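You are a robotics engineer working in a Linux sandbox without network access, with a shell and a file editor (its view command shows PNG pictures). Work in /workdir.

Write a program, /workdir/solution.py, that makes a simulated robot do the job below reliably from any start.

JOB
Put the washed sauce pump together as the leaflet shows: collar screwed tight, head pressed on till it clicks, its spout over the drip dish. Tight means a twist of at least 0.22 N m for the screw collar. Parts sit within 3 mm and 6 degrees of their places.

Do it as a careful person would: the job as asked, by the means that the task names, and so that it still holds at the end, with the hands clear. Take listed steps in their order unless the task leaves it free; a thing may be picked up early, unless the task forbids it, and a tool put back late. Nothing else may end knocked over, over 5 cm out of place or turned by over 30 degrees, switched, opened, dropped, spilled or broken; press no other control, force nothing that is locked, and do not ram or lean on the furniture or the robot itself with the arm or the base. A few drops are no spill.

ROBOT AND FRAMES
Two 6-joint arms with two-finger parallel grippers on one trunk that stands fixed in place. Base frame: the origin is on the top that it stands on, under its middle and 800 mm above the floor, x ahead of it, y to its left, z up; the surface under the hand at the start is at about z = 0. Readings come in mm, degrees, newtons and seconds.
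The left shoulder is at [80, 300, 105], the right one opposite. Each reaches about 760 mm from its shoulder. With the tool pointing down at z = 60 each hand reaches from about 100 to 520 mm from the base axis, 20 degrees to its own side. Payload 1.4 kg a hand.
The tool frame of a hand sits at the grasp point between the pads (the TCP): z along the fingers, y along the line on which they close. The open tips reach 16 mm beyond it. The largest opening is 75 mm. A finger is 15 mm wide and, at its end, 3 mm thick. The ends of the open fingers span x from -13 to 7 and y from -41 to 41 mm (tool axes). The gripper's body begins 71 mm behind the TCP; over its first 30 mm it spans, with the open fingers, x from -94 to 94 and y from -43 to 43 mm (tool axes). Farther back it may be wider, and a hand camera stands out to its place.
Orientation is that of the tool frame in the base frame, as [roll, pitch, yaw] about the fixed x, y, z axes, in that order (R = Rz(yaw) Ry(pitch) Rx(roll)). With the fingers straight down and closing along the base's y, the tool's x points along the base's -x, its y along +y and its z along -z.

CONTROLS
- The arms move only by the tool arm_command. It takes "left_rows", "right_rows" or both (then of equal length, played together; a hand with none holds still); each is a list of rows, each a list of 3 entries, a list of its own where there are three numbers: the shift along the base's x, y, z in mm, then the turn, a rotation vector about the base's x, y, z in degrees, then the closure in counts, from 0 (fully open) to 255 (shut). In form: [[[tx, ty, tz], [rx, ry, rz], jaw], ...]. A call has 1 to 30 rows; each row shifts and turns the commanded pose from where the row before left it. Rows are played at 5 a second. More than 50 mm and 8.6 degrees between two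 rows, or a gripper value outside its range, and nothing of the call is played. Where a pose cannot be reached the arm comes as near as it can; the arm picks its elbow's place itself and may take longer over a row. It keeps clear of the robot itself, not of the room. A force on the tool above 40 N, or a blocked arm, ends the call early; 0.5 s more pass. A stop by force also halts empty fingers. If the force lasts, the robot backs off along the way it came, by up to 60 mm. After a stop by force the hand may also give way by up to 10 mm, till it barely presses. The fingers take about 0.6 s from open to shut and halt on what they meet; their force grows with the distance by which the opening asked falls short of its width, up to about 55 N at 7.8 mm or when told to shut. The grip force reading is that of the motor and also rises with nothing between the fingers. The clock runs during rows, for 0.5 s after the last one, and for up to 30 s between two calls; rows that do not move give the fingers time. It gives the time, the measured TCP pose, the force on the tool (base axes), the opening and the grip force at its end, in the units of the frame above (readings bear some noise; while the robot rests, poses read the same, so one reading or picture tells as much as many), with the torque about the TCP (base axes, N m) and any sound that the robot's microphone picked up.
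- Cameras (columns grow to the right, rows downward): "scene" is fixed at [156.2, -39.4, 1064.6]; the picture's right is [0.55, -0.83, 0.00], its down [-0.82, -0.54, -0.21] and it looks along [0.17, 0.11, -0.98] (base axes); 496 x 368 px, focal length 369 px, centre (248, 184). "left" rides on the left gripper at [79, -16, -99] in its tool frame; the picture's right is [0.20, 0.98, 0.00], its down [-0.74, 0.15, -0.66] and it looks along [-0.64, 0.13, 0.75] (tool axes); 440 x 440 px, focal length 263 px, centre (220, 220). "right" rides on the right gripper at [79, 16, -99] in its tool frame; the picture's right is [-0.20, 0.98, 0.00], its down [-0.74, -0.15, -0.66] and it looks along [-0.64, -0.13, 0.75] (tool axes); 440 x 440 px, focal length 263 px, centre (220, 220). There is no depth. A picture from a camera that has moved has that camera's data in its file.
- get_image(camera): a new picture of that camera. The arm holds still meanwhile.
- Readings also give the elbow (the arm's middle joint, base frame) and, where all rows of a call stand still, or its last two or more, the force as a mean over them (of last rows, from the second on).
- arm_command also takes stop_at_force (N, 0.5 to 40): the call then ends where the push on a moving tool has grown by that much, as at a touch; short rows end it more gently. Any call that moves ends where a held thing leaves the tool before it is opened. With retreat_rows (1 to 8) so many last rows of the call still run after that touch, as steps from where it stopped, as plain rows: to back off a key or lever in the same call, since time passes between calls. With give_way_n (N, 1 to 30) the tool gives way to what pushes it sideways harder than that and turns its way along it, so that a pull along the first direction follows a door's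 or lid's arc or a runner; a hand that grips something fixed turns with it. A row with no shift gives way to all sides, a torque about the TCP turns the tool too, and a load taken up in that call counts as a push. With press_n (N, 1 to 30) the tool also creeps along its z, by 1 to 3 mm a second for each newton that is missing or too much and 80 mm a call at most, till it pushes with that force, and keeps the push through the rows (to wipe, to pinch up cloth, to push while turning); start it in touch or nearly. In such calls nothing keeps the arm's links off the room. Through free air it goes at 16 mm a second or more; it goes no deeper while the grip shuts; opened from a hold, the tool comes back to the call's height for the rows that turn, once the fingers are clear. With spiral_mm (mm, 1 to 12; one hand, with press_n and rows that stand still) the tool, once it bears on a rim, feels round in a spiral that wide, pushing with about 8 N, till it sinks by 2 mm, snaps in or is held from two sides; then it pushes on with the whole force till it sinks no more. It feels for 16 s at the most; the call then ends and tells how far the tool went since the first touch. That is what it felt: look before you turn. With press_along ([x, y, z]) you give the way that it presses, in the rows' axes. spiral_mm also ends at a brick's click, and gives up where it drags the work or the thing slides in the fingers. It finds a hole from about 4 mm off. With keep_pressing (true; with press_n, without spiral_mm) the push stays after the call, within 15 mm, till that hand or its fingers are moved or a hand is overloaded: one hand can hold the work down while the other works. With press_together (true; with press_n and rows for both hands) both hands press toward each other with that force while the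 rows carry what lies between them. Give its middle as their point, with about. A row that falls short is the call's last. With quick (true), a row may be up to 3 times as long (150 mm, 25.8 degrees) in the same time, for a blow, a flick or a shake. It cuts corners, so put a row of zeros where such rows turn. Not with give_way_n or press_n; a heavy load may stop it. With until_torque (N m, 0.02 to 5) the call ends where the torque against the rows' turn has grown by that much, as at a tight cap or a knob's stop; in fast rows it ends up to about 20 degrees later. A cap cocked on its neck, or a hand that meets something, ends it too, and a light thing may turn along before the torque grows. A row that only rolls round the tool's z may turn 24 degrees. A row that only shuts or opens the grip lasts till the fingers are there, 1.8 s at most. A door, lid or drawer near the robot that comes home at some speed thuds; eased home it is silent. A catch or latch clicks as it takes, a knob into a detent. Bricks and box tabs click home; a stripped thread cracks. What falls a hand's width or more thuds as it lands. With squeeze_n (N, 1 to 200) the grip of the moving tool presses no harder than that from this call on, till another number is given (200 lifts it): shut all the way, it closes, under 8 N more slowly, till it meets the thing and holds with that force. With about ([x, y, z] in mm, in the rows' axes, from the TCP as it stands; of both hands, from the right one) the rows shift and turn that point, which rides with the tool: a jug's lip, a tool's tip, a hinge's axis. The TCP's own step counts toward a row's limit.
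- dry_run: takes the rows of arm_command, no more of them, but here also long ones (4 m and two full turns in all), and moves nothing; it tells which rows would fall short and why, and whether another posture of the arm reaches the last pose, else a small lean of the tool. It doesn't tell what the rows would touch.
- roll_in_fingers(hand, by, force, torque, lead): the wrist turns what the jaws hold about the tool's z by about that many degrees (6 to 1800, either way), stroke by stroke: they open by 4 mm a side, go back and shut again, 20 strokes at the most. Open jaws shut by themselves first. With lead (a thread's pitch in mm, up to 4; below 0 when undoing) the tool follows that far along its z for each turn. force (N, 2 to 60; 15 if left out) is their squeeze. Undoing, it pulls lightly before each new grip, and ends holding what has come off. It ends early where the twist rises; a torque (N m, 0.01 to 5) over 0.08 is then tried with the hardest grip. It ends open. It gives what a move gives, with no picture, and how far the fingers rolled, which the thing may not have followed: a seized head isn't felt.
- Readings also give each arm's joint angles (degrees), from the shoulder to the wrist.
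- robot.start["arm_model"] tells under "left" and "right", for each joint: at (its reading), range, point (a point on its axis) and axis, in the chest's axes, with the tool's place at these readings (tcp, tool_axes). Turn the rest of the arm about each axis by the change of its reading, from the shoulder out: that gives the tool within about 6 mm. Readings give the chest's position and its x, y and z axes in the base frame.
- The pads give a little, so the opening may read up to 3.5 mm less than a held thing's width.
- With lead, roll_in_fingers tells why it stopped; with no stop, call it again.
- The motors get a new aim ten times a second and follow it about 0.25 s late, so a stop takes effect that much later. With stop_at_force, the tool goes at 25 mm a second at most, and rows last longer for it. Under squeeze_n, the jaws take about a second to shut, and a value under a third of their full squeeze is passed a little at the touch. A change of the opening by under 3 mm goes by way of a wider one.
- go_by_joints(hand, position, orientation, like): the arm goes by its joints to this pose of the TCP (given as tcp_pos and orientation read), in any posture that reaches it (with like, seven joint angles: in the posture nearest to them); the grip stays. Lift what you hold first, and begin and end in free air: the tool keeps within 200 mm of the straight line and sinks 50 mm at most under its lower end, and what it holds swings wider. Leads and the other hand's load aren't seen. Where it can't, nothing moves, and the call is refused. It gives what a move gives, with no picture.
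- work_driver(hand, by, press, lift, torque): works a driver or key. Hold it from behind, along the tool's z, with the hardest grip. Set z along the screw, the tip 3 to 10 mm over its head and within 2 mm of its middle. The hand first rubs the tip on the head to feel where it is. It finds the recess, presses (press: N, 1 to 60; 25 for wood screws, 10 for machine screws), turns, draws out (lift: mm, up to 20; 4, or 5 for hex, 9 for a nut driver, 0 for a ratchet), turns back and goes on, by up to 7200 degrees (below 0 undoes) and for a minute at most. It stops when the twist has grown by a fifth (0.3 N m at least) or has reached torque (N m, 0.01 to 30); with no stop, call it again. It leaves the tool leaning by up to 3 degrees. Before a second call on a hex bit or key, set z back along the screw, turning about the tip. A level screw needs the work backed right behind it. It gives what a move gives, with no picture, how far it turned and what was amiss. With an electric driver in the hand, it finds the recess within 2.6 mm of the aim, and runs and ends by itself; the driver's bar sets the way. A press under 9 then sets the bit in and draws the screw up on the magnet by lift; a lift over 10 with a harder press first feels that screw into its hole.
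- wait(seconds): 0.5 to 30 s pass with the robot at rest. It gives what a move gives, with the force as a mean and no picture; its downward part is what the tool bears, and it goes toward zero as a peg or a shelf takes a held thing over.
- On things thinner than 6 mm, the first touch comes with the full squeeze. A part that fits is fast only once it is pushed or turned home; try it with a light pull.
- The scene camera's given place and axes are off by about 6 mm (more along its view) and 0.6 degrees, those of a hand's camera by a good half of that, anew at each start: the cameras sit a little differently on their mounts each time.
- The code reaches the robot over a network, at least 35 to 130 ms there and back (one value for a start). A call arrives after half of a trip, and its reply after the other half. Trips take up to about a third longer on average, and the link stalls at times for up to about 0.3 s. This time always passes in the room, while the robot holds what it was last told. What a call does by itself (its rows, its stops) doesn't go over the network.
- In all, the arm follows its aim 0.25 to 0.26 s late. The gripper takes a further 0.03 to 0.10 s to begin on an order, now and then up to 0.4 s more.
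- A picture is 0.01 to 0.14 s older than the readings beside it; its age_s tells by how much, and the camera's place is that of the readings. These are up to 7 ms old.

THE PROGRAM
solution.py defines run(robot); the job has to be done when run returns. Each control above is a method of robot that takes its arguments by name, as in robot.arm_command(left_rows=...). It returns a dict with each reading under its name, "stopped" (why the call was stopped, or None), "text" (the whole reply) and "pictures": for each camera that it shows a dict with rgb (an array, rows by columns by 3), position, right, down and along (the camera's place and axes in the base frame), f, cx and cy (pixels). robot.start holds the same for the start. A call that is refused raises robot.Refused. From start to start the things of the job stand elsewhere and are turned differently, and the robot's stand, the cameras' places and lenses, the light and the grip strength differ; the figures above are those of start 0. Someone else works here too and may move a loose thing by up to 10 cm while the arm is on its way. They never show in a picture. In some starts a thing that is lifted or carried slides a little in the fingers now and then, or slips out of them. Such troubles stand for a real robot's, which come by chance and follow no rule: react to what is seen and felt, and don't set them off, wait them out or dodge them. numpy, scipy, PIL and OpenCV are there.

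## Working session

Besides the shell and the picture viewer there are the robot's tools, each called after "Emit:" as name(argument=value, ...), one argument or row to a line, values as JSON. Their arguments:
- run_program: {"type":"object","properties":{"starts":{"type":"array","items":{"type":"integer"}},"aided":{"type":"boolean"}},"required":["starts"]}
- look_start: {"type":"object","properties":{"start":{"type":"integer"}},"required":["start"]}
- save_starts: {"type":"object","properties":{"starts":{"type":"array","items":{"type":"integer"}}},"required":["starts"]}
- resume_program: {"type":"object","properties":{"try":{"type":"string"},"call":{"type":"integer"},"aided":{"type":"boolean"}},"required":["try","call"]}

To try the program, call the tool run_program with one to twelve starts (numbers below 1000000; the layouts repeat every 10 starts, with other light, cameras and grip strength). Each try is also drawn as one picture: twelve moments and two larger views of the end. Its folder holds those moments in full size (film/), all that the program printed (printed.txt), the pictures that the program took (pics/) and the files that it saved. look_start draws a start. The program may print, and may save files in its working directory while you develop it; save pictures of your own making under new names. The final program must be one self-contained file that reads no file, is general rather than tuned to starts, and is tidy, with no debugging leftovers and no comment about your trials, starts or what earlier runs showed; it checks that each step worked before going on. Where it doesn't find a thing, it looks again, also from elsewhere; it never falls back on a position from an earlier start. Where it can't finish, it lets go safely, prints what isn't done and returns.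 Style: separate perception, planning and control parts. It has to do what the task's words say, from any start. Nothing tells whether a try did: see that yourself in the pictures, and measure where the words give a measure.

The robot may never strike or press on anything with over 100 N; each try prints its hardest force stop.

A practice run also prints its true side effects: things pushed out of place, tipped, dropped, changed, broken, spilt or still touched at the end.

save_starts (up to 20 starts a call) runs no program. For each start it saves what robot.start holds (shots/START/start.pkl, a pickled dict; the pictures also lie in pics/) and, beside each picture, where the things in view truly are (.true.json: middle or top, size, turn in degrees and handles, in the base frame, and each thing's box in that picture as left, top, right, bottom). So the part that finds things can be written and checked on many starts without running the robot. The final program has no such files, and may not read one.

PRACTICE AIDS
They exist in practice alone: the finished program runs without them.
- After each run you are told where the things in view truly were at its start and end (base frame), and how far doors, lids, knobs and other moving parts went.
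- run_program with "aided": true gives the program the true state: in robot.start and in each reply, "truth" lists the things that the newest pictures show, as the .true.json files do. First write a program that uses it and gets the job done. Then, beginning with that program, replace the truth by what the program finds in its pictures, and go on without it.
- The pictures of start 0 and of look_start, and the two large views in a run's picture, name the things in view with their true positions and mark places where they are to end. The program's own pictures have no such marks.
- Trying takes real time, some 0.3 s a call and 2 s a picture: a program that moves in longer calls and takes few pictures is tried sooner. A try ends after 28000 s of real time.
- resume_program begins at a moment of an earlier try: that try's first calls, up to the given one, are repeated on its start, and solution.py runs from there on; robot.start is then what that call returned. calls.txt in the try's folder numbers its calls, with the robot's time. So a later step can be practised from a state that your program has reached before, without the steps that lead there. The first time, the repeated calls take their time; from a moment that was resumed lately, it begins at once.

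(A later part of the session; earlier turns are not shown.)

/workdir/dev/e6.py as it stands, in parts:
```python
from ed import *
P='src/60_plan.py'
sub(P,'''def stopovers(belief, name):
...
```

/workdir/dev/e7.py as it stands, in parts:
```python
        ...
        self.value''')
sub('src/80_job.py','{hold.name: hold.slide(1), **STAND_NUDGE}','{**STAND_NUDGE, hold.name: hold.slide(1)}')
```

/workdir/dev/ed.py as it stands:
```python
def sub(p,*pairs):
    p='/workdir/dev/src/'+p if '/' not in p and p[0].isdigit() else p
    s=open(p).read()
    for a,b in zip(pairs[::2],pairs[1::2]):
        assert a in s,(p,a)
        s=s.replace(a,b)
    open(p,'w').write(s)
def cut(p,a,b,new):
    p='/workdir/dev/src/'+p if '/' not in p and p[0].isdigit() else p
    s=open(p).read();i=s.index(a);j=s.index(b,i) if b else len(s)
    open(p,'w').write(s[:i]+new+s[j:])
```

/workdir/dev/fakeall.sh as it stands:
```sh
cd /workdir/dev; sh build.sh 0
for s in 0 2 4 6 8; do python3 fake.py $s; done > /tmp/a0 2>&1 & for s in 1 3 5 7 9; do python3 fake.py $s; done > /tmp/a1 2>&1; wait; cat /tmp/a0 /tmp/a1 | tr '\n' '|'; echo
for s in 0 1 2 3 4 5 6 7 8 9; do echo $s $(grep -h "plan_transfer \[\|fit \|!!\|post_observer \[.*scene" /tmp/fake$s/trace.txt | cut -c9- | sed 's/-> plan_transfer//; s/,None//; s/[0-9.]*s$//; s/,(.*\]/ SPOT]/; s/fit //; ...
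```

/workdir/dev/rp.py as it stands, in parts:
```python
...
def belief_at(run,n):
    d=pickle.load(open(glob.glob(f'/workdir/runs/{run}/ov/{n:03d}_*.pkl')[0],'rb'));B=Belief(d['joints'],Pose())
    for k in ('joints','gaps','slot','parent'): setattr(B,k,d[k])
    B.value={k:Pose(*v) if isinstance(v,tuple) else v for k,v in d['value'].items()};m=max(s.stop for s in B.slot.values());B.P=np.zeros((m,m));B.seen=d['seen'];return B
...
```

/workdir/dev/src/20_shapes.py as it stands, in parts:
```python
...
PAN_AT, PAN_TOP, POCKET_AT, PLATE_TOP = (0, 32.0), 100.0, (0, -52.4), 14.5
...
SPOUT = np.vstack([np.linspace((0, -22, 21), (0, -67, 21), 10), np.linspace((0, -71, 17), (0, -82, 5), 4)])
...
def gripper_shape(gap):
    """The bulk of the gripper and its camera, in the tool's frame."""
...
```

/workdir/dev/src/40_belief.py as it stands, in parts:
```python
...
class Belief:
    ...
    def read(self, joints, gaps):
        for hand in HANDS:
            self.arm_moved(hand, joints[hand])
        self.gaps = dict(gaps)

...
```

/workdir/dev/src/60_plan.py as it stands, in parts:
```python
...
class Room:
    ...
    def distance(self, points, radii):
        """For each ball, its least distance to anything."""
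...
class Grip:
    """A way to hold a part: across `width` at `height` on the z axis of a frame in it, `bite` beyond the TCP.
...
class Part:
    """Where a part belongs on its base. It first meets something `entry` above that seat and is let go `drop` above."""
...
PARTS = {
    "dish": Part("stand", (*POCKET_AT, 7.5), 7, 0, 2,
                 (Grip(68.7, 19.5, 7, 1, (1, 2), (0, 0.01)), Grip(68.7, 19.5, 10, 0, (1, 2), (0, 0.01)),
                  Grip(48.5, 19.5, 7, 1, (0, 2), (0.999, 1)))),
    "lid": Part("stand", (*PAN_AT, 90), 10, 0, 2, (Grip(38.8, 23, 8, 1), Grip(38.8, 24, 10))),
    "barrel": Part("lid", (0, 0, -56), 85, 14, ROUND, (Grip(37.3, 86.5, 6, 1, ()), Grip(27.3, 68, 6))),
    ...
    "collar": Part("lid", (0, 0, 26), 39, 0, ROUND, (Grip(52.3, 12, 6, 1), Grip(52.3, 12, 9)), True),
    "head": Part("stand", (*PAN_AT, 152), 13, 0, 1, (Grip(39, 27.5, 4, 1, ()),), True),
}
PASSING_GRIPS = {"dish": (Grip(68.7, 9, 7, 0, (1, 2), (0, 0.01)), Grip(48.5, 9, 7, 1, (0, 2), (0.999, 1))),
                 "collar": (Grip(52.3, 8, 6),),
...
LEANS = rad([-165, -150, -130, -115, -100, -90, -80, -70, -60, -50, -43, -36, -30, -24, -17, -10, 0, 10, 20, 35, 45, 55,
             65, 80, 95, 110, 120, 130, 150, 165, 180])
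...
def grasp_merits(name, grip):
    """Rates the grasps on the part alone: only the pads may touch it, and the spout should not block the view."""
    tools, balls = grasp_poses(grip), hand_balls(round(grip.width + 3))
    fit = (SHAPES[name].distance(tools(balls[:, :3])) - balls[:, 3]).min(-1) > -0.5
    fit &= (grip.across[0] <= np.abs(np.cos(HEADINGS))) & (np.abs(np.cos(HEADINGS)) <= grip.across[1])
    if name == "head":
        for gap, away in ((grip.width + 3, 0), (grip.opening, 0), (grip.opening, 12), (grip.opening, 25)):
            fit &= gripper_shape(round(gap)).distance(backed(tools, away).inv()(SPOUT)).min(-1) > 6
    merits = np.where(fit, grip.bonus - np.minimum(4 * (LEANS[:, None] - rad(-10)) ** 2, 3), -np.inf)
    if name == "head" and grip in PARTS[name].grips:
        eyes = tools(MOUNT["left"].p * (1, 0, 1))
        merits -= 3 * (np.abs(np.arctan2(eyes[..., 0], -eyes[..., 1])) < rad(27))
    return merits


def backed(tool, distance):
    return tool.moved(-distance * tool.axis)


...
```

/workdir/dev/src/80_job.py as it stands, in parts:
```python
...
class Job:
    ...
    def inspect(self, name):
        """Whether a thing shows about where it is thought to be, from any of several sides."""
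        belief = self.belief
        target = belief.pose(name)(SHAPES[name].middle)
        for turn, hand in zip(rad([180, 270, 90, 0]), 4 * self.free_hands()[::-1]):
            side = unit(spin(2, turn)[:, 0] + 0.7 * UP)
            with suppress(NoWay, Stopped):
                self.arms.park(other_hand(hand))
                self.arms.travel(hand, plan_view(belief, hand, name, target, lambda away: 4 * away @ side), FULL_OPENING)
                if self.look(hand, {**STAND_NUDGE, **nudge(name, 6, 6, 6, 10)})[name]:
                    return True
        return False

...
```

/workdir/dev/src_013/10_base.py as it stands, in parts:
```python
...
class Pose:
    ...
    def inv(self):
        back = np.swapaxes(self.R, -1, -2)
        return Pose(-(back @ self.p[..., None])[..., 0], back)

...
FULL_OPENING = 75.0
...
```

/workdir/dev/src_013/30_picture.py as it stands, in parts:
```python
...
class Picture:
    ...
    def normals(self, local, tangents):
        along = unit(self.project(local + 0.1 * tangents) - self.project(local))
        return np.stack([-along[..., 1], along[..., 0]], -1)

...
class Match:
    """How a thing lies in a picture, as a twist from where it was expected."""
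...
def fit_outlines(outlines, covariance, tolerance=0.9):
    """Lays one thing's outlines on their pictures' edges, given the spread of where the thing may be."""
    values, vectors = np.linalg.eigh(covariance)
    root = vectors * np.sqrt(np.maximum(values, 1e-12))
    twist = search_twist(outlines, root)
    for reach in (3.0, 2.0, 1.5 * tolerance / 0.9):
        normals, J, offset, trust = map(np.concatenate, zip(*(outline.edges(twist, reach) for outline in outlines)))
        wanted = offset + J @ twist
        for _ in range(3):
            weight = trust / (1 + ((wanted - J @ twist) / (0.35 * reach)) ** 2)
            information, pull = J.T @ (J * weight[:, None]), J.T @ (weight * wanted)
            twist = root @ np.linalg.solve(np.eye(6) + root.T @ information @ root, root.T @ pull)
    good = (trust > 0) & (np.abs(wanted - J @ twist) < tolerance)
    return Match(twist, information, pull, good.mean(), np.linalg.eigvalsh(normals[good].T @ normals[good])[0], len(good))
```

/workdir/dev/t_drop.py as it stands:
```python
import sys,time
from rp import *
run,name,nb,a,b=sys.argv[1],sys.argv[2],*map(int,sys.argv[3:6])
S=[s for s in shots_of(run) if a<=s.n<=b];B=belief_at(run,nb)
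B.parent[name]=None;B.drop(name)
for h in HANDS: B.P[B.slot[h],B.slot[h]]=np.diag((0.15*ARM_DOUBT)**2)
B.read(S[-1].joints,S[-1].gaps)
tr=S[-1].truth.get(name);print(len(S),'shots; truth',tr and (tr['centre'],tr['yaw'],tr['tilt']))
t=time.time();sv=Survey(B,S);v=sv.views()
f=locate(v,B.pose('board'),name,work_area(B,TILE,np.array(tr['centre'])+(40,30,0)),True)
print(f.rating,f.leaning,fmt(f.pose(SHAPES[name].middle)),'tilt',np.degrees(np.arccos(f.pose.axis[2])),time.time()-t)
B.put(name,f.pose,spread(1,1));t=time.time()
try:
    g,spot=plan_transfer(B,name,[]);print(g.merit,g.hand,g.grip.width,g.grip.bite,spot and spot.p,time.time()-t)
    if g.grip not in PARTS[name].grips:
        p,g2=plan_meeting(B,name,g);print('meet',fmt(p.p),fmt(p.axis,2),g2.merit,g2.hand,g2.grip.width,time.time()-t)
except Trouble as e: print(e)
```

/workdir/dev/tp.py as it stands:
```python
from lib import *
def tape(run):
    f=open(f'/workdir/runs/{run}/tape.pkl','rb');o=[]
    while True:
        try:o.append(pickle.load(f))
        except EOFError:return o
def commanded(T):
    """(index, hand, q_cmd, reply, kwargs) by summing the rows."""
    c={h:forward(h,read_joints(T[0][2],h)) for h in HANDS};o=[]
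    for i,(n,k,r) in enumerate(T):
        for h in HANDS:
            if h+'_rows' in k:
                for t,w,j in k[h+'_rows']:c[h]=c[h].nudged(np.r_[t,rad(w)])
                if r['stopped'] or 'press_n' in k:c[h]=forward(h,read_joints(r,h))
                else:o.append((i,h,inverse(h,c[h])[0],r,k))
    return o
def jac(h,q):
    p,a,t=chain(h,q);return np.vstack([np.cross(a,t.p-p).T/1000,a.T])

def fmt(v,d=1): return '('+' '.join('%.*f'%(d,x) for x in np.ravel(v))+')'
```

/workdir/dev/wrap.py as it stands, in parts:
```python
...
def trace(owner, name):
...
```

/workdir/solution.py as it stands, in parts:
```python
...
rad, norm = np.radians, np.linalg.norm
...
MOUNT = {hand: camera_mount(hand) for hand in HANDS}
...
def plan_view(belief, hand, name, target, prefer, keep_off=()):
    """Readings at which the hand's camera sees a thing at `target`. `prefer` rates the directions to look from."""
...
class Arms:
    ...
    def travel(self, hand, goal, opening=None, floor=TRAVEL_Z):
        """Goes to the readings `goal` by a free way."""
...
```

```bash
cd /workdir/dev && python3 - <<'E'
from ed import *
sub('60_plan.py','''    "head": Part("stand", (*PAN_AT, 152), 13, 0, 1, (Grip(39, 27.5, 4, 1, ()),), True),
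''','''    "head": Part("stand", (*PAN_AT, 152), 13, 0, 1,
                 (Grip(39, 27.5, 4, 1, (), (0, 0.7)), Grip(39, 27.5, 4, 0, (), (0.7, 1))), True),
''','''        for gap, away in ((grip.width + 3, 0), (grip.opening, 0), (grip.opening, 12), (grip.opening, 25)):
            fit &= gripper_shape(round(gap)).distance(backed(tools, away).inv()(SPOUT)).min(-1) > 6
''','''        for gap, away, least in ((grip.width + 3, 0, 4), *((grip.opening, away, 7) for away in (0, 12, 25))):
            fit &= gripper_shape(round(gap)).distance(backed(tools, away).inv()(SPOUT)).min(-1) > least
''')
E
sh build.sh 0; (python3 fake.py 5; grep -h -A3 "fit head" /tmp/fake5/trace.txt | grep -o "\-> plan_transfer.*") & 
sed -i 's/^    def pic(n,c,r): .*/    def pic(n,c,r):\n        im=cv2.imread(f"\/workdir\/runs\/{run}\/raw\/{n:03d}_{c}.png") if os.path.exists(f"\/workdir\/runs\/{run}\/raw\/{n:03d}_{c}.png") else None\n        return dict(r["pictures"][c],rgb=None if im is None else np.ascontiguousarray(im[...,::-1]))/' rp.py
python3 t_drop.py 016_start57 collar 220 229 243; wait; python3 t_drop.py 016_start52 collar 342 348 362 & python3 t_drop.py 016_start51 collar 322 327 341; wait; ls ../runs/016_start5{1,2,5,7}/ov | grep pkl | tr '\n' ' ' | grep -o " \(21[5-9]\|22[0-9]\|26[0-9]\|32[0-7]\|34[0-8]\)_[a-z]*" | tr '\n' ' '
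```

```text
7 shots; truth ([390.0, -79.0, 58.0], 105.0, 0)
0.9405155666100622 False (390.2 -75.1 58.4) tilt 0.33975544754197595 14.18887209892273
10.805053491022056 left 52.3 9 [408.65 109.92  54.  ] 5.794427156448364
5 t 583 pics 117 calls 305 cpu 46
-> plan_transfer [left m16.0 w39 b4 lean-10,(262.0 50.0 54.0)(0.0 0.0)20] 6.3s
 265_left  268_left  269_right  323_left  344_left  346_left  215_left  216_right  219_right  221_right  227_right  260_right  261_left  265_right  266_left  320_right  321_left  323_right  324_left  343_right  218_left  219_right  221_left  222_right  228_left  229_right  260_right  262_right  266_right  320_left  325_right  326_left  344_right  215_right  218_right  220_right  224_right  265_right  268_right  269_left  323_right  326_right  327_left  341_right  342_left  345_right  347_right Traceback (most recent call last):
  File "/workdir/dev/t_drop.py", line 4, in <module>
    S=[s for s in shots_of(run) if a<=s.n<=b];B=belief_at(run,nb)
                                                ~~~~~~~~~^^^^^^^^
  File "/workdir/dev/rp.py", line 23, in belief_at
    d=pickle.load(open(glob.glob(f'/workdir/runs/{run}/ov/{n:03d}_*.pkl')[0],'rb'));B=Belief(d['joints'],Pose())
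                       ~~~~~~~~~~~~~~~~~~~~~~~~~~~~~~~~~~~~~~~~~~~~~~~~~~^^^
IndexError: list index out of range
Traceback (most recent call last):
  File "/workdir/dev/t_drop.py", line 4, in <module>
    S=[s for s in shots_of(run) if a<=s.n<=b];B=belief_at(run,nb)
                                                ~~~~~~~~~^^^^^^^^
  File "/workdir/dev/rp.py", line 23, in belief_at
    d=pickle.load(open(glob.glob(f'/workdir/runs/{run}/ov/{n:03d}_*.pkl')[0],'rb'));B=Belief(d['joints'],Pose())
                       ~~~~~~~~~~~~~~~~~~~~~~~~~~~~~~~~~~~~~~~~~~~~~~~~~~^^^
IndexError: list index out of range
```

```bash
cd /workdir/dev && for r in 013_start45 016_start55; do grep -A40 "fit head" ../runs/$r/trace.txt | grep -v " look " | cut -c1-150 | head -16; done; python3 - <<'E'
from rp import *
for run in ('013_start45','016_start55'):
    import re
    L=open(f'/workdir/runs/{run}/trace.txt').read().split('\n');i=[k for k,l in enumerate(L) if 'take head' in l][0]
    n=[int(l[:4]) for l in L[i:] if ' look ' in l][2];B=belief_at(run,n);t=B.value['head'].inv();print(run,n,B.parent['head'],np.degrees(np.arctan2(-t.R[0,1],t.R[1,1])))
E
python3 t_drop.py 016_start52 collar 343 348 362 & python3 t_drop.py 016_start51 collar 323 327 341; wait
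```

```text
314  711 fit head
314  711  plan_transfer head .
314  711  -> plan_transfer [right m13.7 w39 b4 lean-43,None] 0.4s
314  711  take head right m13.7 w39 b4 lean-43
316  719   . r 32 at (277.6 109.1 123.1) lag (0.8 -2.5 1.5) (-0.0 -0.1 -0.3) F (-1.4 -1.1 -1.3) T (-0.01 -0.04 -0.01) gap 61.0 0.1   
317  719   UPSET head (-0.8 0.6 -0.1) (0.1 0.1 -2.4)
318  723   . r 14 at (262.3 127.2 95.7) lag (0.1 -0.4 0.1) (-0.0 0.2 0.1) F (-0.5 -0.4 -0.6) T (0.02 -0.02 -0.01) gap 61.0 0.1   
320  726   . r 10 at (255.5 138.7 80.5) lag (1.8 -0.5 1.5) (0.4 -0.2 -0.4) F (3.2 5.0 1.2) T (-0.12 -0.01 -0.04) gap 61.0 0.0   
321  728   . r 6 at (252.9 139.2 77.4) lag (1.0 -0.3 -0.1) (0.3 -0.0 -0.3) F (0.2 -0.2 -1.2) T (-0.03 -0.02 0.02) gap 61.0 0.1   
322  730   . r 6 at (252.5 139.8 80.7) lag (-0.2 0.3 1.6) (0.3 -0.1 -0.1) F (1.2 2.9 1.3) T (0.01 0.03 0.02) gap 61.0 0.1   
323  732   . r 5 at (252.5 140.1 80.4) lag (-0.3 0.6 1.4) (0.3 -0.0 -0.1) F (1.5 1.7 1.1) T (-0.07 0.03 0.00) gap 37.4 51.8   
323  732  lift head 45.00
324  734   . r 11 at (253.6 138.7 121.7) lag (0.9 -0.8 -2.3) (-0.2 -0.2 -0.3) F (-4.8 -4.7 -4.0) T (-0.02 -0.08 -0.06) gap 37.4 51.9   
324  734  -> lift None head 
325  734  insert head
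325  734   bring head stand (0.0 32.0 152.0)(0.0 0.0)0 13 0 1
400  899 fit head
400  899  plan_transfer head .
400  899  -> plan_transfer [right m13.7 w39 b4 lean-36,None] 0.6s
400  899  take head right m13.7 w39 b4 lean-36
401  905   . r 21 at (276.1 115.1 129.8) lag (1.4 -0.4 4.2) (0.6 -0.1 -0.5) F (-1.0 -1.0 -0.3) T (-0.04 0.02 -0.02) gap 60.9 0.1   
403  908   . r 14 at (264.1 129.9 97.4) lag (1.2 0.5 -0.4) (0.1 0.3 -0.4) F (-0.4 -1.7 -1.8) T (-0.01 -0.01 0.00) gap 60.9 0.0   
404  908   UPSET head (0.4 0.3 -0.1) (0.1 0.1 -3.0)
405  911   . r 10 at (255.0 138.0 76.7) lag (-0.5 -0.9 -1.6) (-0.3 -0.1 0.2) F (-1.6 -1.3 0.2) T (0.01 -0.01 0.01) gap 60.9 0.0   
406  913   . r 6 at (256.2 140.8 81.1) lag (0.3 1.3 1.1) (0.2 -0.5 0.3) F (-0.3 -0.9 -0.9) T (0.01 -0.03 0.00) gap 60.9 0.1   
407  914   . r 6 at (256.2 138.6 78.0) lag (0.7 0.3 -0.9) (-0.2 -0.3 -0.0) F (-1.3 -1.3 -0.8) T (-0.03 0.00 -0.02) gap 60.9 0.1   
408  916   . r 5 at (255.6 138.9 78.7) lag (0.1 0.6 -0.1) (-0.1 -0.3 0.1) F (-1.4 -0.5 0.2) T (0.03 -0.01 0.00) gap 37.6 52.1   
408  916  lift head 45.00
409  919   . r 11 at (255.5 137.7 123.5) lag (0.1 -0.6 -0.3) (-0.1 -0.2 0.3) F (0.4 1.0 0.7) T (-0.04 0.00 0.02) gap 37.6 52.0   
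409  919  -> lift None head 
410  919  insert head
410  919   bring head stand (0.0 32.0 152.0)(0.0 0.0)0 13 0 1
013_start45 325 right 30.237756068065764
016_start55 410 right 30.93321151430916
7 shots; truth ([207.0, 22.0, 58.0], -11.0, 0)
0.9701946984980492 False (197.9 22.0 59.0) tilt 0.6320363248073506 13.411052465438843
13.78339451920708 left 52.3 9 None 0.35766077041625977
7 shots; truth ([268.0, -52.0, 72.0], -21.0, 141)
0.9839144304017393 True (262.4 -50.2 72.5) tilt 140.59428829313381 14.12051773071289
4.463870282109687 left 52.3 6 None 1.681189775466919
meet (273.4 -115.9 224.9) (0.23 -0.97 0.09) 13.012612128341267 right 52.3 2.9829466342926025
```

```bash
cd /workdir/dev && python3 - <<'E'
from ed import *
cut('60_plan.py','    if name == "head":\n        for gap, away, least','    return merits\n\n\ndef backed','''    merits = np.where(fit, grip.bonus - np.minimum(4 * (LEANS[:, None] - rad(-10)) ** 2, 3), -np.inf)
    if name == "head":
        shut, *coming = (gripper_shape(round(gap)).distance(backed(tools, away).inv()(SPOUT)).min(-1) for gap, away in
                         ((grip.width + 3, 0), (grip.opening, 0), (grip.opening, 12), (grip.opening, 25)))
        merits = np.where((shut > 1.5) & (np.min(coming, 0) > 5.5), merits - np.interp(shut, (2, 6), (1.5, 0)), -np.inf)
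        eyes = tools(MOUNT["left"].p * (1, 0, 1))
        merits -= 3 * (np.abs(np.arctan2(eyes[..., 0], -eyes[..., 1])) < rad(27)) * (grip in PARTS[name].grips)
''')
sub('60_plan.py','''    "head": Part("stand", (*PAN_AT, 152), 13, 0, 1,
                 (Grip(39, 27.5, 4, 1, (), (0, 0.7)), Grip(39, 27.5, 4, 0, (), (0.7, 1))), True),
''','''    "head": Part("stand", (*PAN_AT, 152), 13, 0, 1, (Grip(39, 27.5, 4, 1, ()),), True),
''','only the pads may touch it, and the spout should not block the view','only the pads may touch it, and a spout should be out of the way')
E
sh fakeall.sh | cut -c1-20,150-; sh build.sh final; awk 'length>120{print FILENAME": "FNR": "length}' ../solution.py; python3 -m pyflakes ../solution.py 2>&1 | head; python3 - <<'E'
import re,ast
s=open('/workdir/solution.py').read();t=ast.parse(s);names=set()
for n in ast.walk(t):
    if isinstance(n,(ast.FunctionDef,ast.ClassDef)): names.add(n.name)
    if isinstance(n,ast.Name) and isinstance(n.ctx,ast.Store): names.add(n.id)
    if isinstance(n,ast.Attribute) and isinstance(n.ctx,ast.Store): names.add(n.attr)
    if isinstance(n,ast.alias): names.add(n.asname or n.name)
print([n for n in names if len(re.findall(r'\b'+n+r'\b',s))<2])
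E
```

```text
0 t 510 pics 107 cal107 calls 266 cpu 37|1 t 531 pics 112 calls 284 cpu 42|3 t 530 pics 112 calls 285 cpu 36|5 t 545 pics 112 calls 287 cpu 38|7 t 531 pics 112 calls 286 cpu 36|9 t 535 pics 112 calls 286 cpu 46|
0 dish [L m13.8 -30]iston [R m14.9 -30] collar [R m13.7 -24] collar head [L m14.0 -50]
1 dish [L m13.9 -10  m14.4 -30] !! NoWay the R camera has no view of that NOOBS collar head [R m11.6 -50]
2 dish [L m14.4 -10  m14.1 -30] collar head [R m9.0 -50]
3 dish [L m16.0 -10  m14.3 -30] collar head [R m14.0 -50]
4 dish [L m13.6 -24]head [L m12.1 -43]
5 dish [L m14.6 -10  m14.0 -30] collar head [R m13.3 -36]
6 dish [L m13.1 -10 m14.0 -30] collar head [R m14.6 -43]
7 dish [L m15.3 -10  m14.5 -30] collar head [R m12.8 -50]
8 dish [L m9.5 -24] ston [R m15.3 -30] collar [R m12.2 -36] collar head [R m14.7 -43]
9 dish [R m12.5 -30  m13.8 -36] !! NoWay the R camera has no view of that NOOBS collar head [R m14.7 -43]
../solution.py: 693: 122
../solution.py: 2097: 121
python3.13: No module named pyflakes
['__getitem__', '__call__', '__matmul__', '__len__']
```

```bash
cd /workdir/dev && python3 - <<'E'
from ed import *
sub('30_picture.py','''    return Match(twist, information, pull, good.mean(), np.linalg.eigvalsh(normals[good].T @ normals[good])[0], len(good))
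''','''    pinned = np.linalg.eigvalsh(normals[good].T @ normals[good])[0]
    return Match(twist, information, pull, good.mean(), pinned, len(good))
''')
sub('80_job.py','''                self.arms.travel(hand, plan_view(belief, hand, name, target, lambda away: 4 * away @ side), FULL_OPENING)
''','''                view = plan_view(belief, hand, name, target, lambda away: 4 * away @ side)
                self.arms.travel(hand, view, FULL_OPENING)
''')
E
sed -i -e :a -e '/^\n*$/{$d;N;ba' -e '}' src/10_base.py; sh build.sh final; awk 'length>120' ../solution.py; python3 -c "
import ast;ast.parse(open('/workdir/solution.py').read())"; grep -n -B4 "^# ====.*" ../solution.py | sed -n 14,30p; cp -r src src_017
```

```text
128-# The arms: joints count from an upright upper arm, right-handed about z, y, y, y, z, x
129:# =====================================================================================
--
205-    R = Rotation.from_euler("xyz", reply[hand + "_orientation"], degrees=True).as_matrix()
206-    return inverse(hand, Pose(reply[hand + "_tcp_pos"], R))[0]
207-
208-
209:# =====================================================================================
210-# Models of the things: edges that show in pictures, and solids that hide and collide
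211:# =====================================================================================
--
477-                                       for x in (far, near) for y in (0, thick)]))
478-    return shape
479-
480-
481:# =====================================================================================
482-# Perception: edges in pictures
```

Emit:
run_program(
  starts=[60,61,62,63,64,65,66,67,68,69],
)

```text
start 60: the program ran to its end; ended at 714 s after 321 calls; force stops 0; side effects: none; picture: runs/017_start60/film.png
truly, at the start (base frame, mm): sauce pump stand middle [314.0, -145.0, 97.0], turned -97.0 degrees; pump lid middle [509.0, 227.0, 68.0], turned 60.0 degrees; pump barrel middle [524.0, -59.0, 63.0], turned -173.0 degrees; return spring middle [398.0, 302.0, 68.0], turned -128.0 degrees; piston middle [470.0, -85.0, 86.0], turned -155.0 degrees; drip dish middle [284.0, 197.0, 64.0], turned 83.0 degrees; screw collar middle [283.0, 19.0, 63.0], turned 178.0 degrees; pump head middle [370.0, 205.0, 80.0], turned 0.0 degrees; bun bottom middle [421.0, -317.0, 28.0]; dial middle [340.0, 400.0, 96.0], turned to 0.0 degrees (shut 0.0, open 355.0); bun bottom middle [318.0, -318.0, 28.0]; kitchen timer middle [340.0, 400.0, 65.0], turned -65.0 degrees; pump drying board middle [392.0, 140.0, 66.0], turned -90.0 degrees; tomato slice middle [445.0, -430.0, 22.0]; tongs middle [557.0, 389.0, 63.0], turned -2.0 degrees; tomato slice middle [310.0, -444.0, 22.0]
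truly, at the end (base frame, mm): sauce pump stand middle [313.0, -145.0, 97.0], turned -98.0 degrees; pump lid middle [345.0, -152.0, 152.0], turned -98.0 degrees; piston middle [346.0, -153.0, 179.0], turned 146.0 degrees; drip dish middle [262.0, -136.0, 65.0], turned 82.0 degrees; screw collar middle [345.0, -152.0, 165.0], turned -169.0 degrees; pump head middle [316.0, -139.0, 218.0], turned -118.0 degrees; tomato slice middle [310.0, -444.0, 22.0]; bun bottom middle [318.0, -318.0, 28.0]; bamboo board middle [376.0, -480.0, 10.0], turned -85.0 degrees; lettuce leaf middle [337.0, -546.0, 21.0], its own corners [[312.0, -495.0, 19.0], [286.0, -579.0, 21.0], [377.0, -574.0, 27.0], [376.0, -499.0, 23.0]], 100% lying open; lettuce leaf middle [338.0, -551.0, 25.0], its own corners [[297.0, -515.0, 23.0], [289.0, -568.0, 23.0], [372.0, -599.0, 38.0], [371.0, -513.0, 26.0]], 100% lying open; bun bottom middle [421.0, -317.0, 28.0]; tomato slice middle [445.0, -430.0, 22.0]; kitchen timer middle [340.0, 400.0, 65.0], turned -65.0 degrees; bun top middle [341.0, -663.0, 31.0]; pump drying board middle [392.0, 140.0, 66.0], turned -90.0 degrees
truly, parts that move: dial turns from 0 (shut) to 355 (open) degrees: 0 at the start, 0 to 0 on the way, 0 at the end

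start 61: the program ran to its end; ended at 774 s after 367 calls; force stops 0; side effects: none; picture: runs/017_start61/film.png
truly, at the start (base frame, mm): sauce pump stand middle [233.0, -108.0, 96.0], turned 24.0 degrees; pump lid middle [403.0, 266.0, 69.0], turned 68.0 degrees; pump barrel middle [366.0, -30.0, 92.0], turned -47.0 degrees; valve ball middle [302.0, 101.0, 61.0], turned -164.0 degrees; return spring middle [255.0, 365.0, 68.0], turned 106.0 degrees; piston middle [427.0, 24.0, 86.0], turned -86.0 degrees; drip dish middle [202.0, 252.0, 64.0], turned -89.0 degrees; screw collar middle [179.0, 85.0, 64.0], turned 17.0 degrees; pump head middle [270.0, 257.0, 80.0], turned 1.0 degrees; bun bottom middle [321.0, -267.0, 28.0]; tomato slice middle [345.0, -380.0, 22.0]; pump drying board middle [293.0, 193.0, 66.0], turned -89.0 degrees; tongs middle [457.0, 439.0, 63.0], turned -2.0 degrees; bun bottom middle [218.0, -268.0, 28.0]; part-fried beef patty middle [597.0, -278.0, 68.0]; bamboo board middle [276.0, -430.0, 10.0], turned -85.0 degrees
truly, at the end (base frame, mm): sauce pump stand middle [232.0, -110.0, 96.0], turned 23.0 degrees; pump lid middle [220.0, -83.0, 153.0], turned 22.0 degrees; piston middle [221.0, -86.0, 180.0], turned -33.0 degrees; drip dish middle [252.0, -157.0, 62.0], turned 22.0 degrees; screw collar middle [220.0, -84.0, 165.0], turned 81.0 degrees; pump head middle [234.0, -119.0, 215.0], turned 23.0 degrees; tomato slice middle [210.0, -394.0, 22.0]; bamboo board middle [276.0, -430.0, 10.0], turned -85.0 degrees; tomato slice middle [345.0, -380.0, 22.0]; lettuce leaf middle [238.0, -501.0, 25.0], its own corners [[197.0, -465.0, 23.0], [189.0, -518.0, 23.0], [272.0, -549.0, 38.0], [271.0, -463.0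, 26.0]], 100% lying open; lettuce leaf middle [237.0, -496.0, 21.0], its own corners [[212.0, -445.0, 19.0], [186.0, -529.0, 21.0], [277.0, -524.0, 27.0], [276.0, -449.0, 23.0]], 100% lying open; bun bottom middle [218.0, -268.0, 28.0]; bun bottom middle [321.0, -267.0, 28.0]; dial middle [240.0, 450.0, 96.0], turned to 0.0 degrees (shut 0.0, open 355.0); bun top middle [241.0, -613.0, 31.0]; pump drying board middle [291.0, 193.0, 66.0], turned -90.0 degrees
truly, parts that move: drip tray slides from 0 (shut) to 85 (open) mm: 0 at the start, 0 to 0 on the way, 0 at the end; dial turns from 0 (shut) to 355 (open) degrees: 0 at the start, 0 to 0 on the way, 0 at the end

start 62: the program ran to its end; ended at 810 s after 357 calls; force stops 0; side effects: none; picture: runs/017_start62/film.png
truly, at the start (base frame, mm): sauce pump stand middle [340.0, -124.0, 98.0], turned -128.0 degrees; pump lid middle [410.0, 195.0, 69.0], turned -90.0 degrees; pump barrel middle [517.0, 109.0, 92.0], turned -21.0 degrees; return spring middle [321.0, 75.0, 74.0], turned -168.0 degrees; piston middle [460.0, 85.0, 92.0], turned -33.0 degrees; drip dish middle [244.0, 276.0, 63.0], turned 100.0 degrees; screw collar middle [228.0, 66.0, 64.0], turned 145.0 degrees; pump head middle [320.0, 205.0, 80.0], turned 0.0 degrees; bun bottom middle [371.0, -317.0, 28.0]; tongs middle [507.0, 389.0, 63.0], turned -2.0 degrees; dial middle [290.0, 400.0, 96.0], turned to 0.0 degrees (shut 0.0, open 355.0); kitchen timer middle [290.0, 400.0, 65.0], turned -65.0 degrees; bun bottom middle [268.0, -318.0, 28.0]; tomato slice middle [395.0, -430.0, 22.0]; pump drying board middle [342.0, 140.0, 66.0], turned -90.0 degrees; tomato slice middle [260.0, -444.0, 22.0]
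truly, at the end (base frame, mm): sauce pump stand middle [340.0, -125.0, 98.0], turned -128.0 degrees; pump lid middle [365.0, -148.0, 153.0], turned -128.0 degrees; piston middle [364.0, -150.0, 179.0], turned -12.0 degrees; drip dish middle [300.0, -92.0, 68.0], turned -128.0 degrees; screw collar middle [365.0, -149.0, 165.0], turned 136.0 degrees; pump head middle [338.0, -132.0, 219.0], turned -129.0 degrees; tomato slice middle [260.0, -444.0, 22.0]; bun bottom middle [268.0, -318.0, 28.0]; bun bottom middle [371.0, -317.0, 28.0]; bamboo board middle [326.0, -480.0, 10.0], turned -85.0 degrees; dial middle [290.0, 400.0, 96.0], turned to 0.0 degrees (shut 0.0, open 355.0); tomato slice middle [395.0, -430.0, 22.0]; lettuce leaf middle [287.0, -546.0, 21.0], its own corners [[262.0, -495.0, 19.0], [236.0, -579.0, 21.0], [327.0, -574.0, 27.0], [326.0, -499.0, 23.0]], 100% lying open; lettuce leaf middle [288.0, -551.0, 25.0], its own corners [[247.0, -515.0, 23.0], [239.0, -568.0, 23.0], [322.0, -599.0, 38.0], [321.0, -513.0, 26.0]], 100% lying open; kitchen timer middle [290.0, 400.0, 65.0], turned -65.0 degrees; bun top middle [291.0, -663.0, 31.0]
truly, parts that move: dial turns from 0 (shut) to 355 (open) degrees: 0 at the start, 0 to 0 on the way, 0 at the end; drip tray slides from 0 (shut) to 85 (open) mm: 0 at the start, 0 to 0 on the way, 0 at the end

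start 63: the program ran to its end; ended at 919 s after 433 calls; force stops 0; side effects: none; picture: runs/017_start63/film.png
truly, at the start (base frame, mm): sauce pump stand middle [355.0, -119.0, 98.0], turned -25.0 degrees; pump lid middle [456.0, 228.0, 68.0], turned -107.0 degrees; pump barrel middle [433.0, 106.0, 98.0], turned 75.0 degrees; valve ball middle [269.0, 38.0, 61.0], turned 54.0 degrees; return spring middle [269.0, 78.0, 74.0], turned 25.0 degrees; piston middle [494.0, -11.0, 86.0], turned -76.0 degrees; drip dish middle [269.0, 268.0, 64.0], turned 73.0 degrees; screw collar middle [365.0, 118.0, 64.0], turned -2.0 degrees; pump head middle [329.0, 222.0, 80.0], turned -6.0 degrees; bun bottom middle [371.0, -317.0, 28.0]; tongs middle [507.0, 389.0, 63.0], turned -2.0 degrees; kitchen timer middle [290.0, 400.0, 65.0], turned -65.0 degrees; bun bottom middle [268.0, -318.0, 28.0]; pump drying board middle [344.0, 155.0, 66.0], turned -96.0 degrees; tomato slice middle [395.0, -430.0, 22.0]; tomato slice middle [260.0, -444.0, 22.0]
truly, at the end (base frame, mm): sauce pump stand middle [355.0, -119.0, 98.0], turned -25.0 degrees; pump lid middle [368.0, -90.0, 154.0], turned 155.0 degrees; piston middle [367.0, -90.0, 180.0], turned -112.0 degrees; drip dish middle [334.0, -164.0, 66.0], turned -25.0 degrees; screw collar middle [368.0, -90.0, 166.0], turned 22.0 degrees; pump head middle [353.0, -120.0, 219.0], turned -26.0 degrees; tomato slice middle [260.0, -444.0, 22.0]; bun bottom middle [268.0, -318.0, 28.0]; bun bottom middle [371.0, -317.0, 28.0]; bamboo board middle [326.0, -480.0, 10.0], turned -85.0 degrees; tomato slice middle [395.0, -430.0, 22.0]; lettuce leaf middle [287.0, -546.0, 21.0], its own corners [[262.0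, -495.0, 19.0], [236.0, -579.0, 21.0], [327.0, -574.0, 27.0], [326.0, -499.0, 23.0]], 100% lying open; lettuce leaf middle [288.0, -551.0, 25.0], its own corners [[247.0, -515.0, 23.0], [239.0, -568.0, 23.0], [322.0, -599.0, 38.0], [321.0, -513.0, 26.0]], 100% lying open; dial middle [290.0, 400.0, 96.0], turned to 0.0 degrees (shut 0.0, open 355.0); kitchen timer middle [290.0, 400.0, 65.0], turned -65.0 degrees; bun top middle [291.0, -663.0, 31.0]
truly, parts that move: drip tray slides from 0 (shut) to 85 (open) mm: 0 at the start, 0 to 0 on the way, 0 at the end; dial turns from 0 (shut) to 355 (open) degrees: 0 at the start, 0 to 0 on the way, 0 at the end

start 64: the program ran to its end; ended at 761 s after 368 calls; force stops 0; side effects: none; picture: runs/017_start64/film.png
truly, at the start (base frame, mm): sauce pump stand middle [313.0, -106.0, 98.0], turned 174.0 degrees; pump lid middle [453.0, 203.0, 69.0], turned -92.0 degrees; pump barrel middle [551.0, -20.0, 92.0], turned -71.0 degrees; valve ball middle [378.0, 217.0, 61.0], turned -59.0 degrees; return spring middle [337.0, 128.0, 74.0], turned 172.0 degrees; piston middle [572.0, 33.0, 86.0], turned 144.0 degrees; drip dish middle [266.0, 186.0, 64.0], turned -99.0 degrees; screw collar middle [282.0, 55.0, 64.0], turned 126.0 degrees; pump head middle [312.0, 297.0, 62.0], turned -78.0 degrees; bun bottom middle [421.0, -317.0, 28.0]; dial middle [340.0, 400.0, 96.0], turned to 0.0 degrees (shut 0.0, open 355.0); bun bottom middle [318.0, -318.0, 28.0]; kitchen timer middle [340.0, 400.0, 65.0], turned -65.0 degrees; pump drying board middle [383.0, 150.0, 66.0], turned -92.0 degrees; tomato slice middle [445.0, -430.0, 22.0]; tongs middle [557.0, 389.0, 63.0], turned -2.0 degrees
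truly, at the end (base frame, mm): sauce pump stand middle [313.0, -106.0, 98.0], turned 174.0 degrees; pump lid middle [311.0, -139.0, 153.0], turned 173.0 degrees; piston middle [312.0, -139.0, 180.0], turned 73.0 degrees; drip dish middle [318.0, -55.0, 67.0], turned 174.0 degrees; screw collar middle [311.0, -139.0, 166.0], turned 85.0 degrees; pump head middle [318.0, -107.0, 219.0], turned 171.0 degrees; tomato slice middle [310.0, -444.0, 22.0]; bun bottom middle [318.0, -318.0, 28.0]; bamboo board middle [376.0, -480.0, 10.0], turned -85.0 degrees; lettuce leaf middle [337.0, -546.0, 21.0], its own corners [[312.0, -495.0, 19.0], [286.0, -579.0, 21.0], [377.0, -574.0, 27.0], [376.0, -499.0, 23.0]], 100% lying open; lettuce leaf middle [338.0, -551.0, 25.0], its own corners [[297.0, -515.0, 23.0], [289.0, -568.0, 23.0], [372.0, -599.0, 38.0], [371.0, -513.0, 26.0]], 100% lying open; dial middle [340.0, 400.0, 96.0], turned to 0.0 degrees (shut 0.0, open 355.0); bun bottom middle [421.0, -317.0, 28.0]; tomato slice middle [445.0, -430.0, 22.0]; kitchen timer middle [340.0, 400.0, 65.0], turned -65.0 degrees; bun top middle [341.0, -663.0, 31.0]
truly, parts that move: dial turns from 0 (shut) to 355 (open) degrees: 0 at the start, 0 to 0 on the way, 0 at the end

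start 65: the program ran to its end; ended at 848 s after 385 calls; force stops 0; side effects: none; picture: runs/017_start65/film.png
truly, at the start (base frame, mm): sauce pump stand middle [325.0, -211.0, 96.0], turned -27.0 degrees; pump lid middle [410.0, 145.0, 69.0], turned -90.0 degrees; pump barrel middle [496.0, -133.0, 92.0], turned -111.0 degrees; return spring middle [354.0, 255.0, 68.0], turned 176.0 degrees; piston middle [509.0, -68.0, 86.0], turned 45.0 degrees; drip dish middle [271.0, 264.0, 58.0], turned 4.0 degrees; screw collar middle [232.0, 60.0, 64.0], turned -91.0 degrees; pump head middle [283.0, 149.0, 68.0], turned 100.0 degrees; bun bottom middle [371.0, -367.0, 28.0]; dial middle [290.0, 350.0, 96.0], turned to 0.0 degrees (shut 0.0, open 355.0); tongs middle [507.0, 339.0, 63.0], turned -2.0 degrees; kitchen timer middle [290.0, 350.0, 65.0], turned -65.0 degrees; bun bottom middle [268.0, -368.0, 28.0]; tomato slice middle [395.0, -480.0, 22.0]; pump drying board middle [342.0, 90.0, 66.0], turned -90.0 degrees; tomato slice middle [260.0, -494.0, 22.0]
truly, at the end (base frame, mm): sauce pump stand middle [325.0, -212.0, 96.0], turned -27.0 degrees; pump lid middle [340.0, -187.0, 153.0], turned 152.0 degrees; piston middle [339.0, -190.0, 180.0], turned 65.0 degrees; drip dish middle [302.0, -256.0, 62.0], turned -27.0 degrees; screw collar middle [340.0, -188.0, 166.0], turned 171.0 degrees; pump head middle [324.0, -223.0, 214.0], turned -26.0 degrees; bun bottom middle [268.0, -368.0, 28.0]; tomato slice middle [260.0, -494.0, 22.0]; bun bottom middle [371.0, -367.0, 28.0]; dial middle [290.0, 350.0, 96.0], turned to 0.0 degrees (shut 0.0, open 355.0); tomato slice middle [395.0, -480.0, 22.0]; bamboo board middle [326.0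, -530.0, 10.0], turned -85.0 degrees; kitchen timer middle [290.0, 350.0, 65.0], turned -65.0 degrees; lettuce leaf middle [287.0, -596.0, 21.0], its own corners [[262.0, -545.0, 19.0], [236.0, -629.0, 21.0], [327.0, -624.0, 27.0], [326.0, -549.0, 23.0]], 100% lying open; lettuce leaf middle [288.0, -601.0, 25.0], its own corners [[247.0, -565.0, 23.0], [239.0, -618.0, 23.0], [322.0, -649.0, 38.0], [321.0, -563.0, 26.0]], 100% lying open; tongs middle [507.0, 339.0, 63.0], turned -2.0 degrees
truly, parts that move: dial turns from 0 (shut) to 355 (open) degrees: 0 at the start, 0 to 0 on the way, 0 at the end; drip tray slides from 0 (shut) to 85 (open) mm: 0 at the start, 0 to 0 on the way, 0 at the end

start 66: the program ran to its end; ended at 778 s after 356 calls; force stops 0; side effects: none; picture: runs/017_start66/film.png
truly, at the start (base frame, mm): sauce pump stand middle [252.0, -130.0, 98.0], turned -90.0 degrees; pump lid middle [360.0, 145.0, 69.0], turned -90.0 degrees; pump barrel middle [437.0, -91.0, 92.0], turned 108.0 degrees; valve ball middle [317.0, -47.0, 55.0], turned 139.0 degrees; return spring middle [184.0, 97.0, 74.0], turned -106.0 degrees; piston middle [475.0, 17.0, 86.0], turned 68.0 degrees; drip dish middle [199.0, 231.0, 62.0], turned -12.0 degrees; screw collar middle [204.0, 15.0, 64.0], turned -90.0 degrees; pump head middle [270.0, 155.0, 80.0], turned 0.0 degrees; tongs middle [457.0, 339.0, 63.0], turned -2.0 degrees; bun bottom middle [321.0, -367.0, 28.0]; dial middle [240.0, 350.0, 96.0], turned to 0.0 degrees (shut 0.0, open 355.0); kitchen timer middle [240.0, 350.0, 65.0], turned -65.0 degrees; tomato slice middle [345.0, -480.0, 22.0]; part-fried beef patty middle [597.0, -378.0, 68.0]; pump drying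 board middle [292.0, 90.0, 66.0], turned -90.0 degrees
truly, at the end (base frame, mm): sauce pump stand middle [252.0, -130.0, 98.0], turned -90.0 degrees; pump lid middle [283.0, -130.0, 154.0], turned -91.0 degrees; piston middle [282.0, -131.0, 180.0], turned 97.0 degrees; drip dish middle [200.0, -129.0, 66.0], turned 91.0 degrees; screw collar middle [283.0, -130.0, 166.0], turned -121.0 degrees; pump head middle [249.0, -129.0, 219.0], turned -92.0 degrees; bun bottom middle [218.0, -368.0, 28.0]; bun bottom middle [321.0, -367.0, 28.0]; tomato slice middle [210.0, -494.0, 22.0]; tomato slice middle [345.0, -480.0, 22.0]; dial middle [240.0, 350.0, 96.0], turned to 0.0 degrees (shut 0.0, open 355.0); bamboo board middle [276.0, -530.0, 10.0], turned -85.0 degrees; kitchen timer middle [240.0, 350.0, 65.0], turned -65.0 degrees; lettuce leaf middle [237.0, -596.0, 21.0], its own corners [[212.0, -545.0, 19.0], [186.0, -629.0, 21.0], [277.0, -624.0, 27.0], [276.0, -549.0, 23.0]], 100% lying open; lettuce leaf middle [238.0, -601.0, 25.0], its own corners [[197.0, -565.0, 23.0], [189.0, -618.0, 23.0], [272.0, -649.0, 38.0], [271.0, -563.0, 26.0]], 100% lying open; tongs middle [457.0, 339.0, 63.0], turned -2.0 degrees
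truly, parts that move: dial turns from 0 (shut) to 355 (open) degrees: 0 at the start, 0 to 0 on the way, 0 at the end; drip tray slides from 0 (shut) to 85 (open) mm: 0 at the start, 0 to 0 on the way, 0 at the end

start 67: the program ran to its end; ended at 814 s after 371 calls; force stops 0; side effects: none; picture: runs/017_start67/film.png
truly, at the start (base frame, mm): sauce pump stand middle [340.0, -168.0, 98.0], turned -142.0 degrees; pump lid middle [408.0, 141.0, 69.0], turned -90.0 degrees; pump barrel middle [461.0, -13.0, 98.0], turned 67.0 degrees; return spring middle [226.0, -19.0, 74.0], turned 152.0 degrees; piston middle [523.0, 143.0, 86.0], turned 1.0 degrees; drip dish middle [244.0, 232.0, 61.0], turned 8.0 degrees; screw collar middle [241.0, 106.0, 64.0], turned 162.0 degrees; pump head middle [318.0, 151.0, 80.0], turned 0.0 degrees; bun bottom middle [371.0, -367.0, 28.0]; dial middle [290.0, 350.0, 96.0], turned to 0.0 degrees (shut 0.0, open 355.0); tongs middle [507.0, 339.0, 63.0], turned -2.0 degrees; kitchen timer middle [290.0, 350.0, 65.0], turned -65.0 degrees; bun bottom middle [268.0, -368.0, 28.0]; tomato slice middle [395.0, -480.0, 22.0]; pump drying board middle [340.0, 86.0, 66.0], turned -90.0 degrees; tomato slice middle [260.0, -494.0, 22.0]
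truly, at the end (base frame, mm): sauce pump stand middle [340.0, -168.0, 98.0], turned -142.0 degrees; pump lid middle [358.0, -196.0, 153.0], turned -143.0 degrees; piston middle [358.0, -197.0, 180.0], turned -52.0 degrees; drip dish middle [308.0, -127.0, 68.0], turned -142.0 degrees; screw collar middle [358.0, -196.0, 165.0], turned 158.0 degrees; pump head middle [337.0, -172.0, 219.0], turned -143.0 degrees; bun bottom middle [268.0, -368.0, 28.0]; tomato slice middle [260.0, -494.0, 22.0]; dial middle [290.0, 350.0, 96.0], turned to 0.0 degrees (shut 0.0, open 355.0); bun bottom middle [371.0, -367.0, 28.0]; tomato slice middle [395.0, -480.0, 22.0]; kitchen timer middle [290.0, 350.0, 65.0], turned -65.0 degrees; bamboo board middle [326.0, -530.0, 10.0], turned -85.0 degrees; lettuce leaf middle [287.0, -596.0, 21.0], its own corners [[262.0, -545.0, 19.0], [236.0, -629.0, 21.0], [327.0, -624.0, 27.0], [326.0, -549.0, 23.0]], 100% lying open; lettuce leaf middle [288.0, -601.0, 25.0], its own corners [[247.0, -565.0, 23.0], [239.0, -618.0, 23.0], [322.0, -649.0, 38.0], [321.0, -563.0, 26.0]], 100% lying open; tongs middle [507.0, 339.0, 63.0], turned -2.0 degrees
truly, parts that move: dial turns from 0 (shut) to 355 (open) degrees: 0 at the start, 0 to 0 on the way, 0 at the end

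start 68: the program ran to its end; ended at 720 s after 337 calls; force stops 0; side effects: none; picture: runs/017_start68/film.png
truly, at the start (base frame, mm): sauce pump stand middle [255.0, -137.0, 98.0], turned -88.0 degrees; pump lid middle [377.0, 163.0, 69.0], turned -151.0 degrees; pump barrel middle [438.0, -104.0, 92.0], turned 124.0 degrees; return spring middle [265.0, 278.0, 68.0], turned 178.0 degrees; piston middle [458.0, -32.0, 86.0], turned 66.0 degrees; drip dish middle [202.0, 150.0, 64.0], turned -90.0 degrees; screw collar middle [194.0, 254.0, 58.0], turned 56.0 degrees; pump head middle [270.0, 155.0, 80.0], turned 0.0 degrees; tongs middle [457.0, 339.0, 63.0], turned -2.0 degrees; bun bottom middle [321.0, -367.0, 28.0]; dial middle [240.0, 350.0, 96.0], turned to 0.0 degrees (shut 0.0, open 355.0); kitchen timer middle [240.0, 350.0, 65.0], turned -65.0 degrees; tomato slice middle [345.0, -480.0, 22.0]; bun bottom middle [218.0, -368.0, 28.0]; part-fried beef patty middle [597.0, -378.0, 68.0]; pump drying board middle [292.0, 90.0, 66.0], turned -90.0 degrees
truly, at the end (base frame, mm): sauce pump stand middle [255.0, -137.0, 98.0], turned -88.0 degrees; pump lid middle [287.0, -137.0, 154.0], turned -89.0 degrees; piston middle [287.0, -137.0, 180.0], turned 40.0 degrees; drip dish middle [202.0, -140.0, 66.0], turned -88.0 degrees; screw collar middle [287.0, -137.0, 166.0], turned -43.0 degrees; pump head middle [254.0, -136.0, 218.0], turned -91.0 degrees; bun bottom middle [218.0, -368.0, 28.0]; bun bottom middle [321.0, -367.0, 28.0]; dial middle [240.0, 350.0, 96.0], turned to 0.0 degrees (shut 0.0, open 355.0); tomato slice middle [210.0, -494.0, 22.0]; tomato slice middle [345.0, -480.0, 22.0]; bamboo board middle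 [276.0, -530.0, 10.0], turned -85.0 degrees; kitchen timer middle [240.0, 350.0, 65.0], turned -65.0 degrees; lettuce leaf middle [237.0, -596.0, 21.0], its own corners [[212.0, -545.0, 19.0], [186.0, -629.0, 21.0], [277.0, -624.0, 27.0], [276.0, -549.0, 23.0]], 100% lying open; lettuce leaf middle [238.0, -601.0, 25.0], its own corners [[197.0, -565.0, 23.0], [189.0, -618.0, 23.0], [272.0, -649.0, 38.0], [271.0, -563.0, 26.0]], 100% lying open; tongs middle [457.0, 339.0, 63.0], turned -2.0 degrees
truly, parts that move: dial turns from 0 (shut) to 355 (open) degrees: 0 at the start, 0 to 0 on the way, 0 at the end; drip tray slides from 0 (shut) to 85 (open) mm: 0 at the start, 0 to 0 on the way, 0 at the end

start 69: the program ran to its end; ended at 810 s after 373 calls; force stops 0; side effects: none; picture: runs/017_start69/film.png
truly, at the start (base frame, mm): sauce pump stand middle [232.0, -123.0, 98.0], turned -94.0 degrees; pump lid middle [360.0, 145.0, 69.0], turned -90.0 degrees; pump barrel middle [416.0, -14.0, 98.0], turned 42.0 degrees; return spring middle [256.0, 67.0, 74.0], turned 153.0 degrees; piston middle [342.0, 43.0, 92.0], turned 129.0 degrees; drip dish middle [205.0, 188.0, 64.0], turned -91.0 degrees; screw collar middle [171.0, 13.0, 64.0], turned -48.0 degrees; pump head middle [270.0, 155.0, 80.0], turned 0.0 degrees; tongs middle [457.0, 339.0, 63.0], turned -2.0 degrees; bun bottom middle [321.0, -367.0, 28.0]; kitchen timer middle [240.0, 350.0, 65.0], turned -65.0 degrees; tomato slice middle [345.0, -480.0, 22.0]; bun bottom middle [218.0, -368.0, 28.0]; part-fried beef patty middle [597.0, -378.0, 68.0]; pump drying board middle [292.0, 90.0, 66.0], turned -90.0 degrees; bamboo board middle [276.0, -530.0, 10.0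], turned -85.0 degrees
truly, at the end (base frame, mm): sauce pump stand middle [232.0, -123.0, 98.0], turned -94.0 degrees; pump lid middle [263.0, -125.0, 154.0], turned -95.0 degrees; piston middle [263.0, -126.0, 180.0], turned 83.0 degrees; drip dish middle [180.0, -118.0, 66.0], turned 87.0 degrees; screw collar middle [263.0, -125.0, 166.0], turned -66.0 degrees; pump head middle [230.0, -123.0, 218.0], turned -96.0 degrees; bun bottom middle [218.0, -368.0, 28.0]; bun bottom middle [321.0, -367.0, 28.0]; tomato slice middle [210.0, -494.0, 22.0]; dial middle [240.0, 350.0, 96.0], turned to 0.0 degrees (shut 0.0, open 355.0); tomato slice middle [345.0, -480.0, 22.0]; bamboo board middle [276.0, -530.0, 10.0], turned -85.0 degrees; kitchen timer middle [240.0, 350.0, 65.0], turned -65.0 degrees; lettuce leaf middle [237.0, -596.0, 21.0], its own corners [[212.0, -545.0, 19.0], [186.0, -629.0, 21.0], [277.0, -624.0, 27.0], [276.0, -549.0, 23.0]], 100% lying open; lettuce leaf middle [238.0, -601.0, 25.0], its own corners [[197.0, -565.0, 23.0], [189.0, -618.0, 23.0], [272.0, -649.0, 38.0], [271.0, -563.0, 26.0]], 100% lying open; tongs middle [457.0, 339.0, 63.0], turned -2.0 degrees
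truly, parts that move: drip tray slides from 0 (shut) to 85 (open) mm: 0 at the start, 0 to 0 on the way, 0 at the end; dial turns from 0 (shut) to 355 (open) degrees: 0 at the start, 0 to 0 on the way, 0 at the end
```

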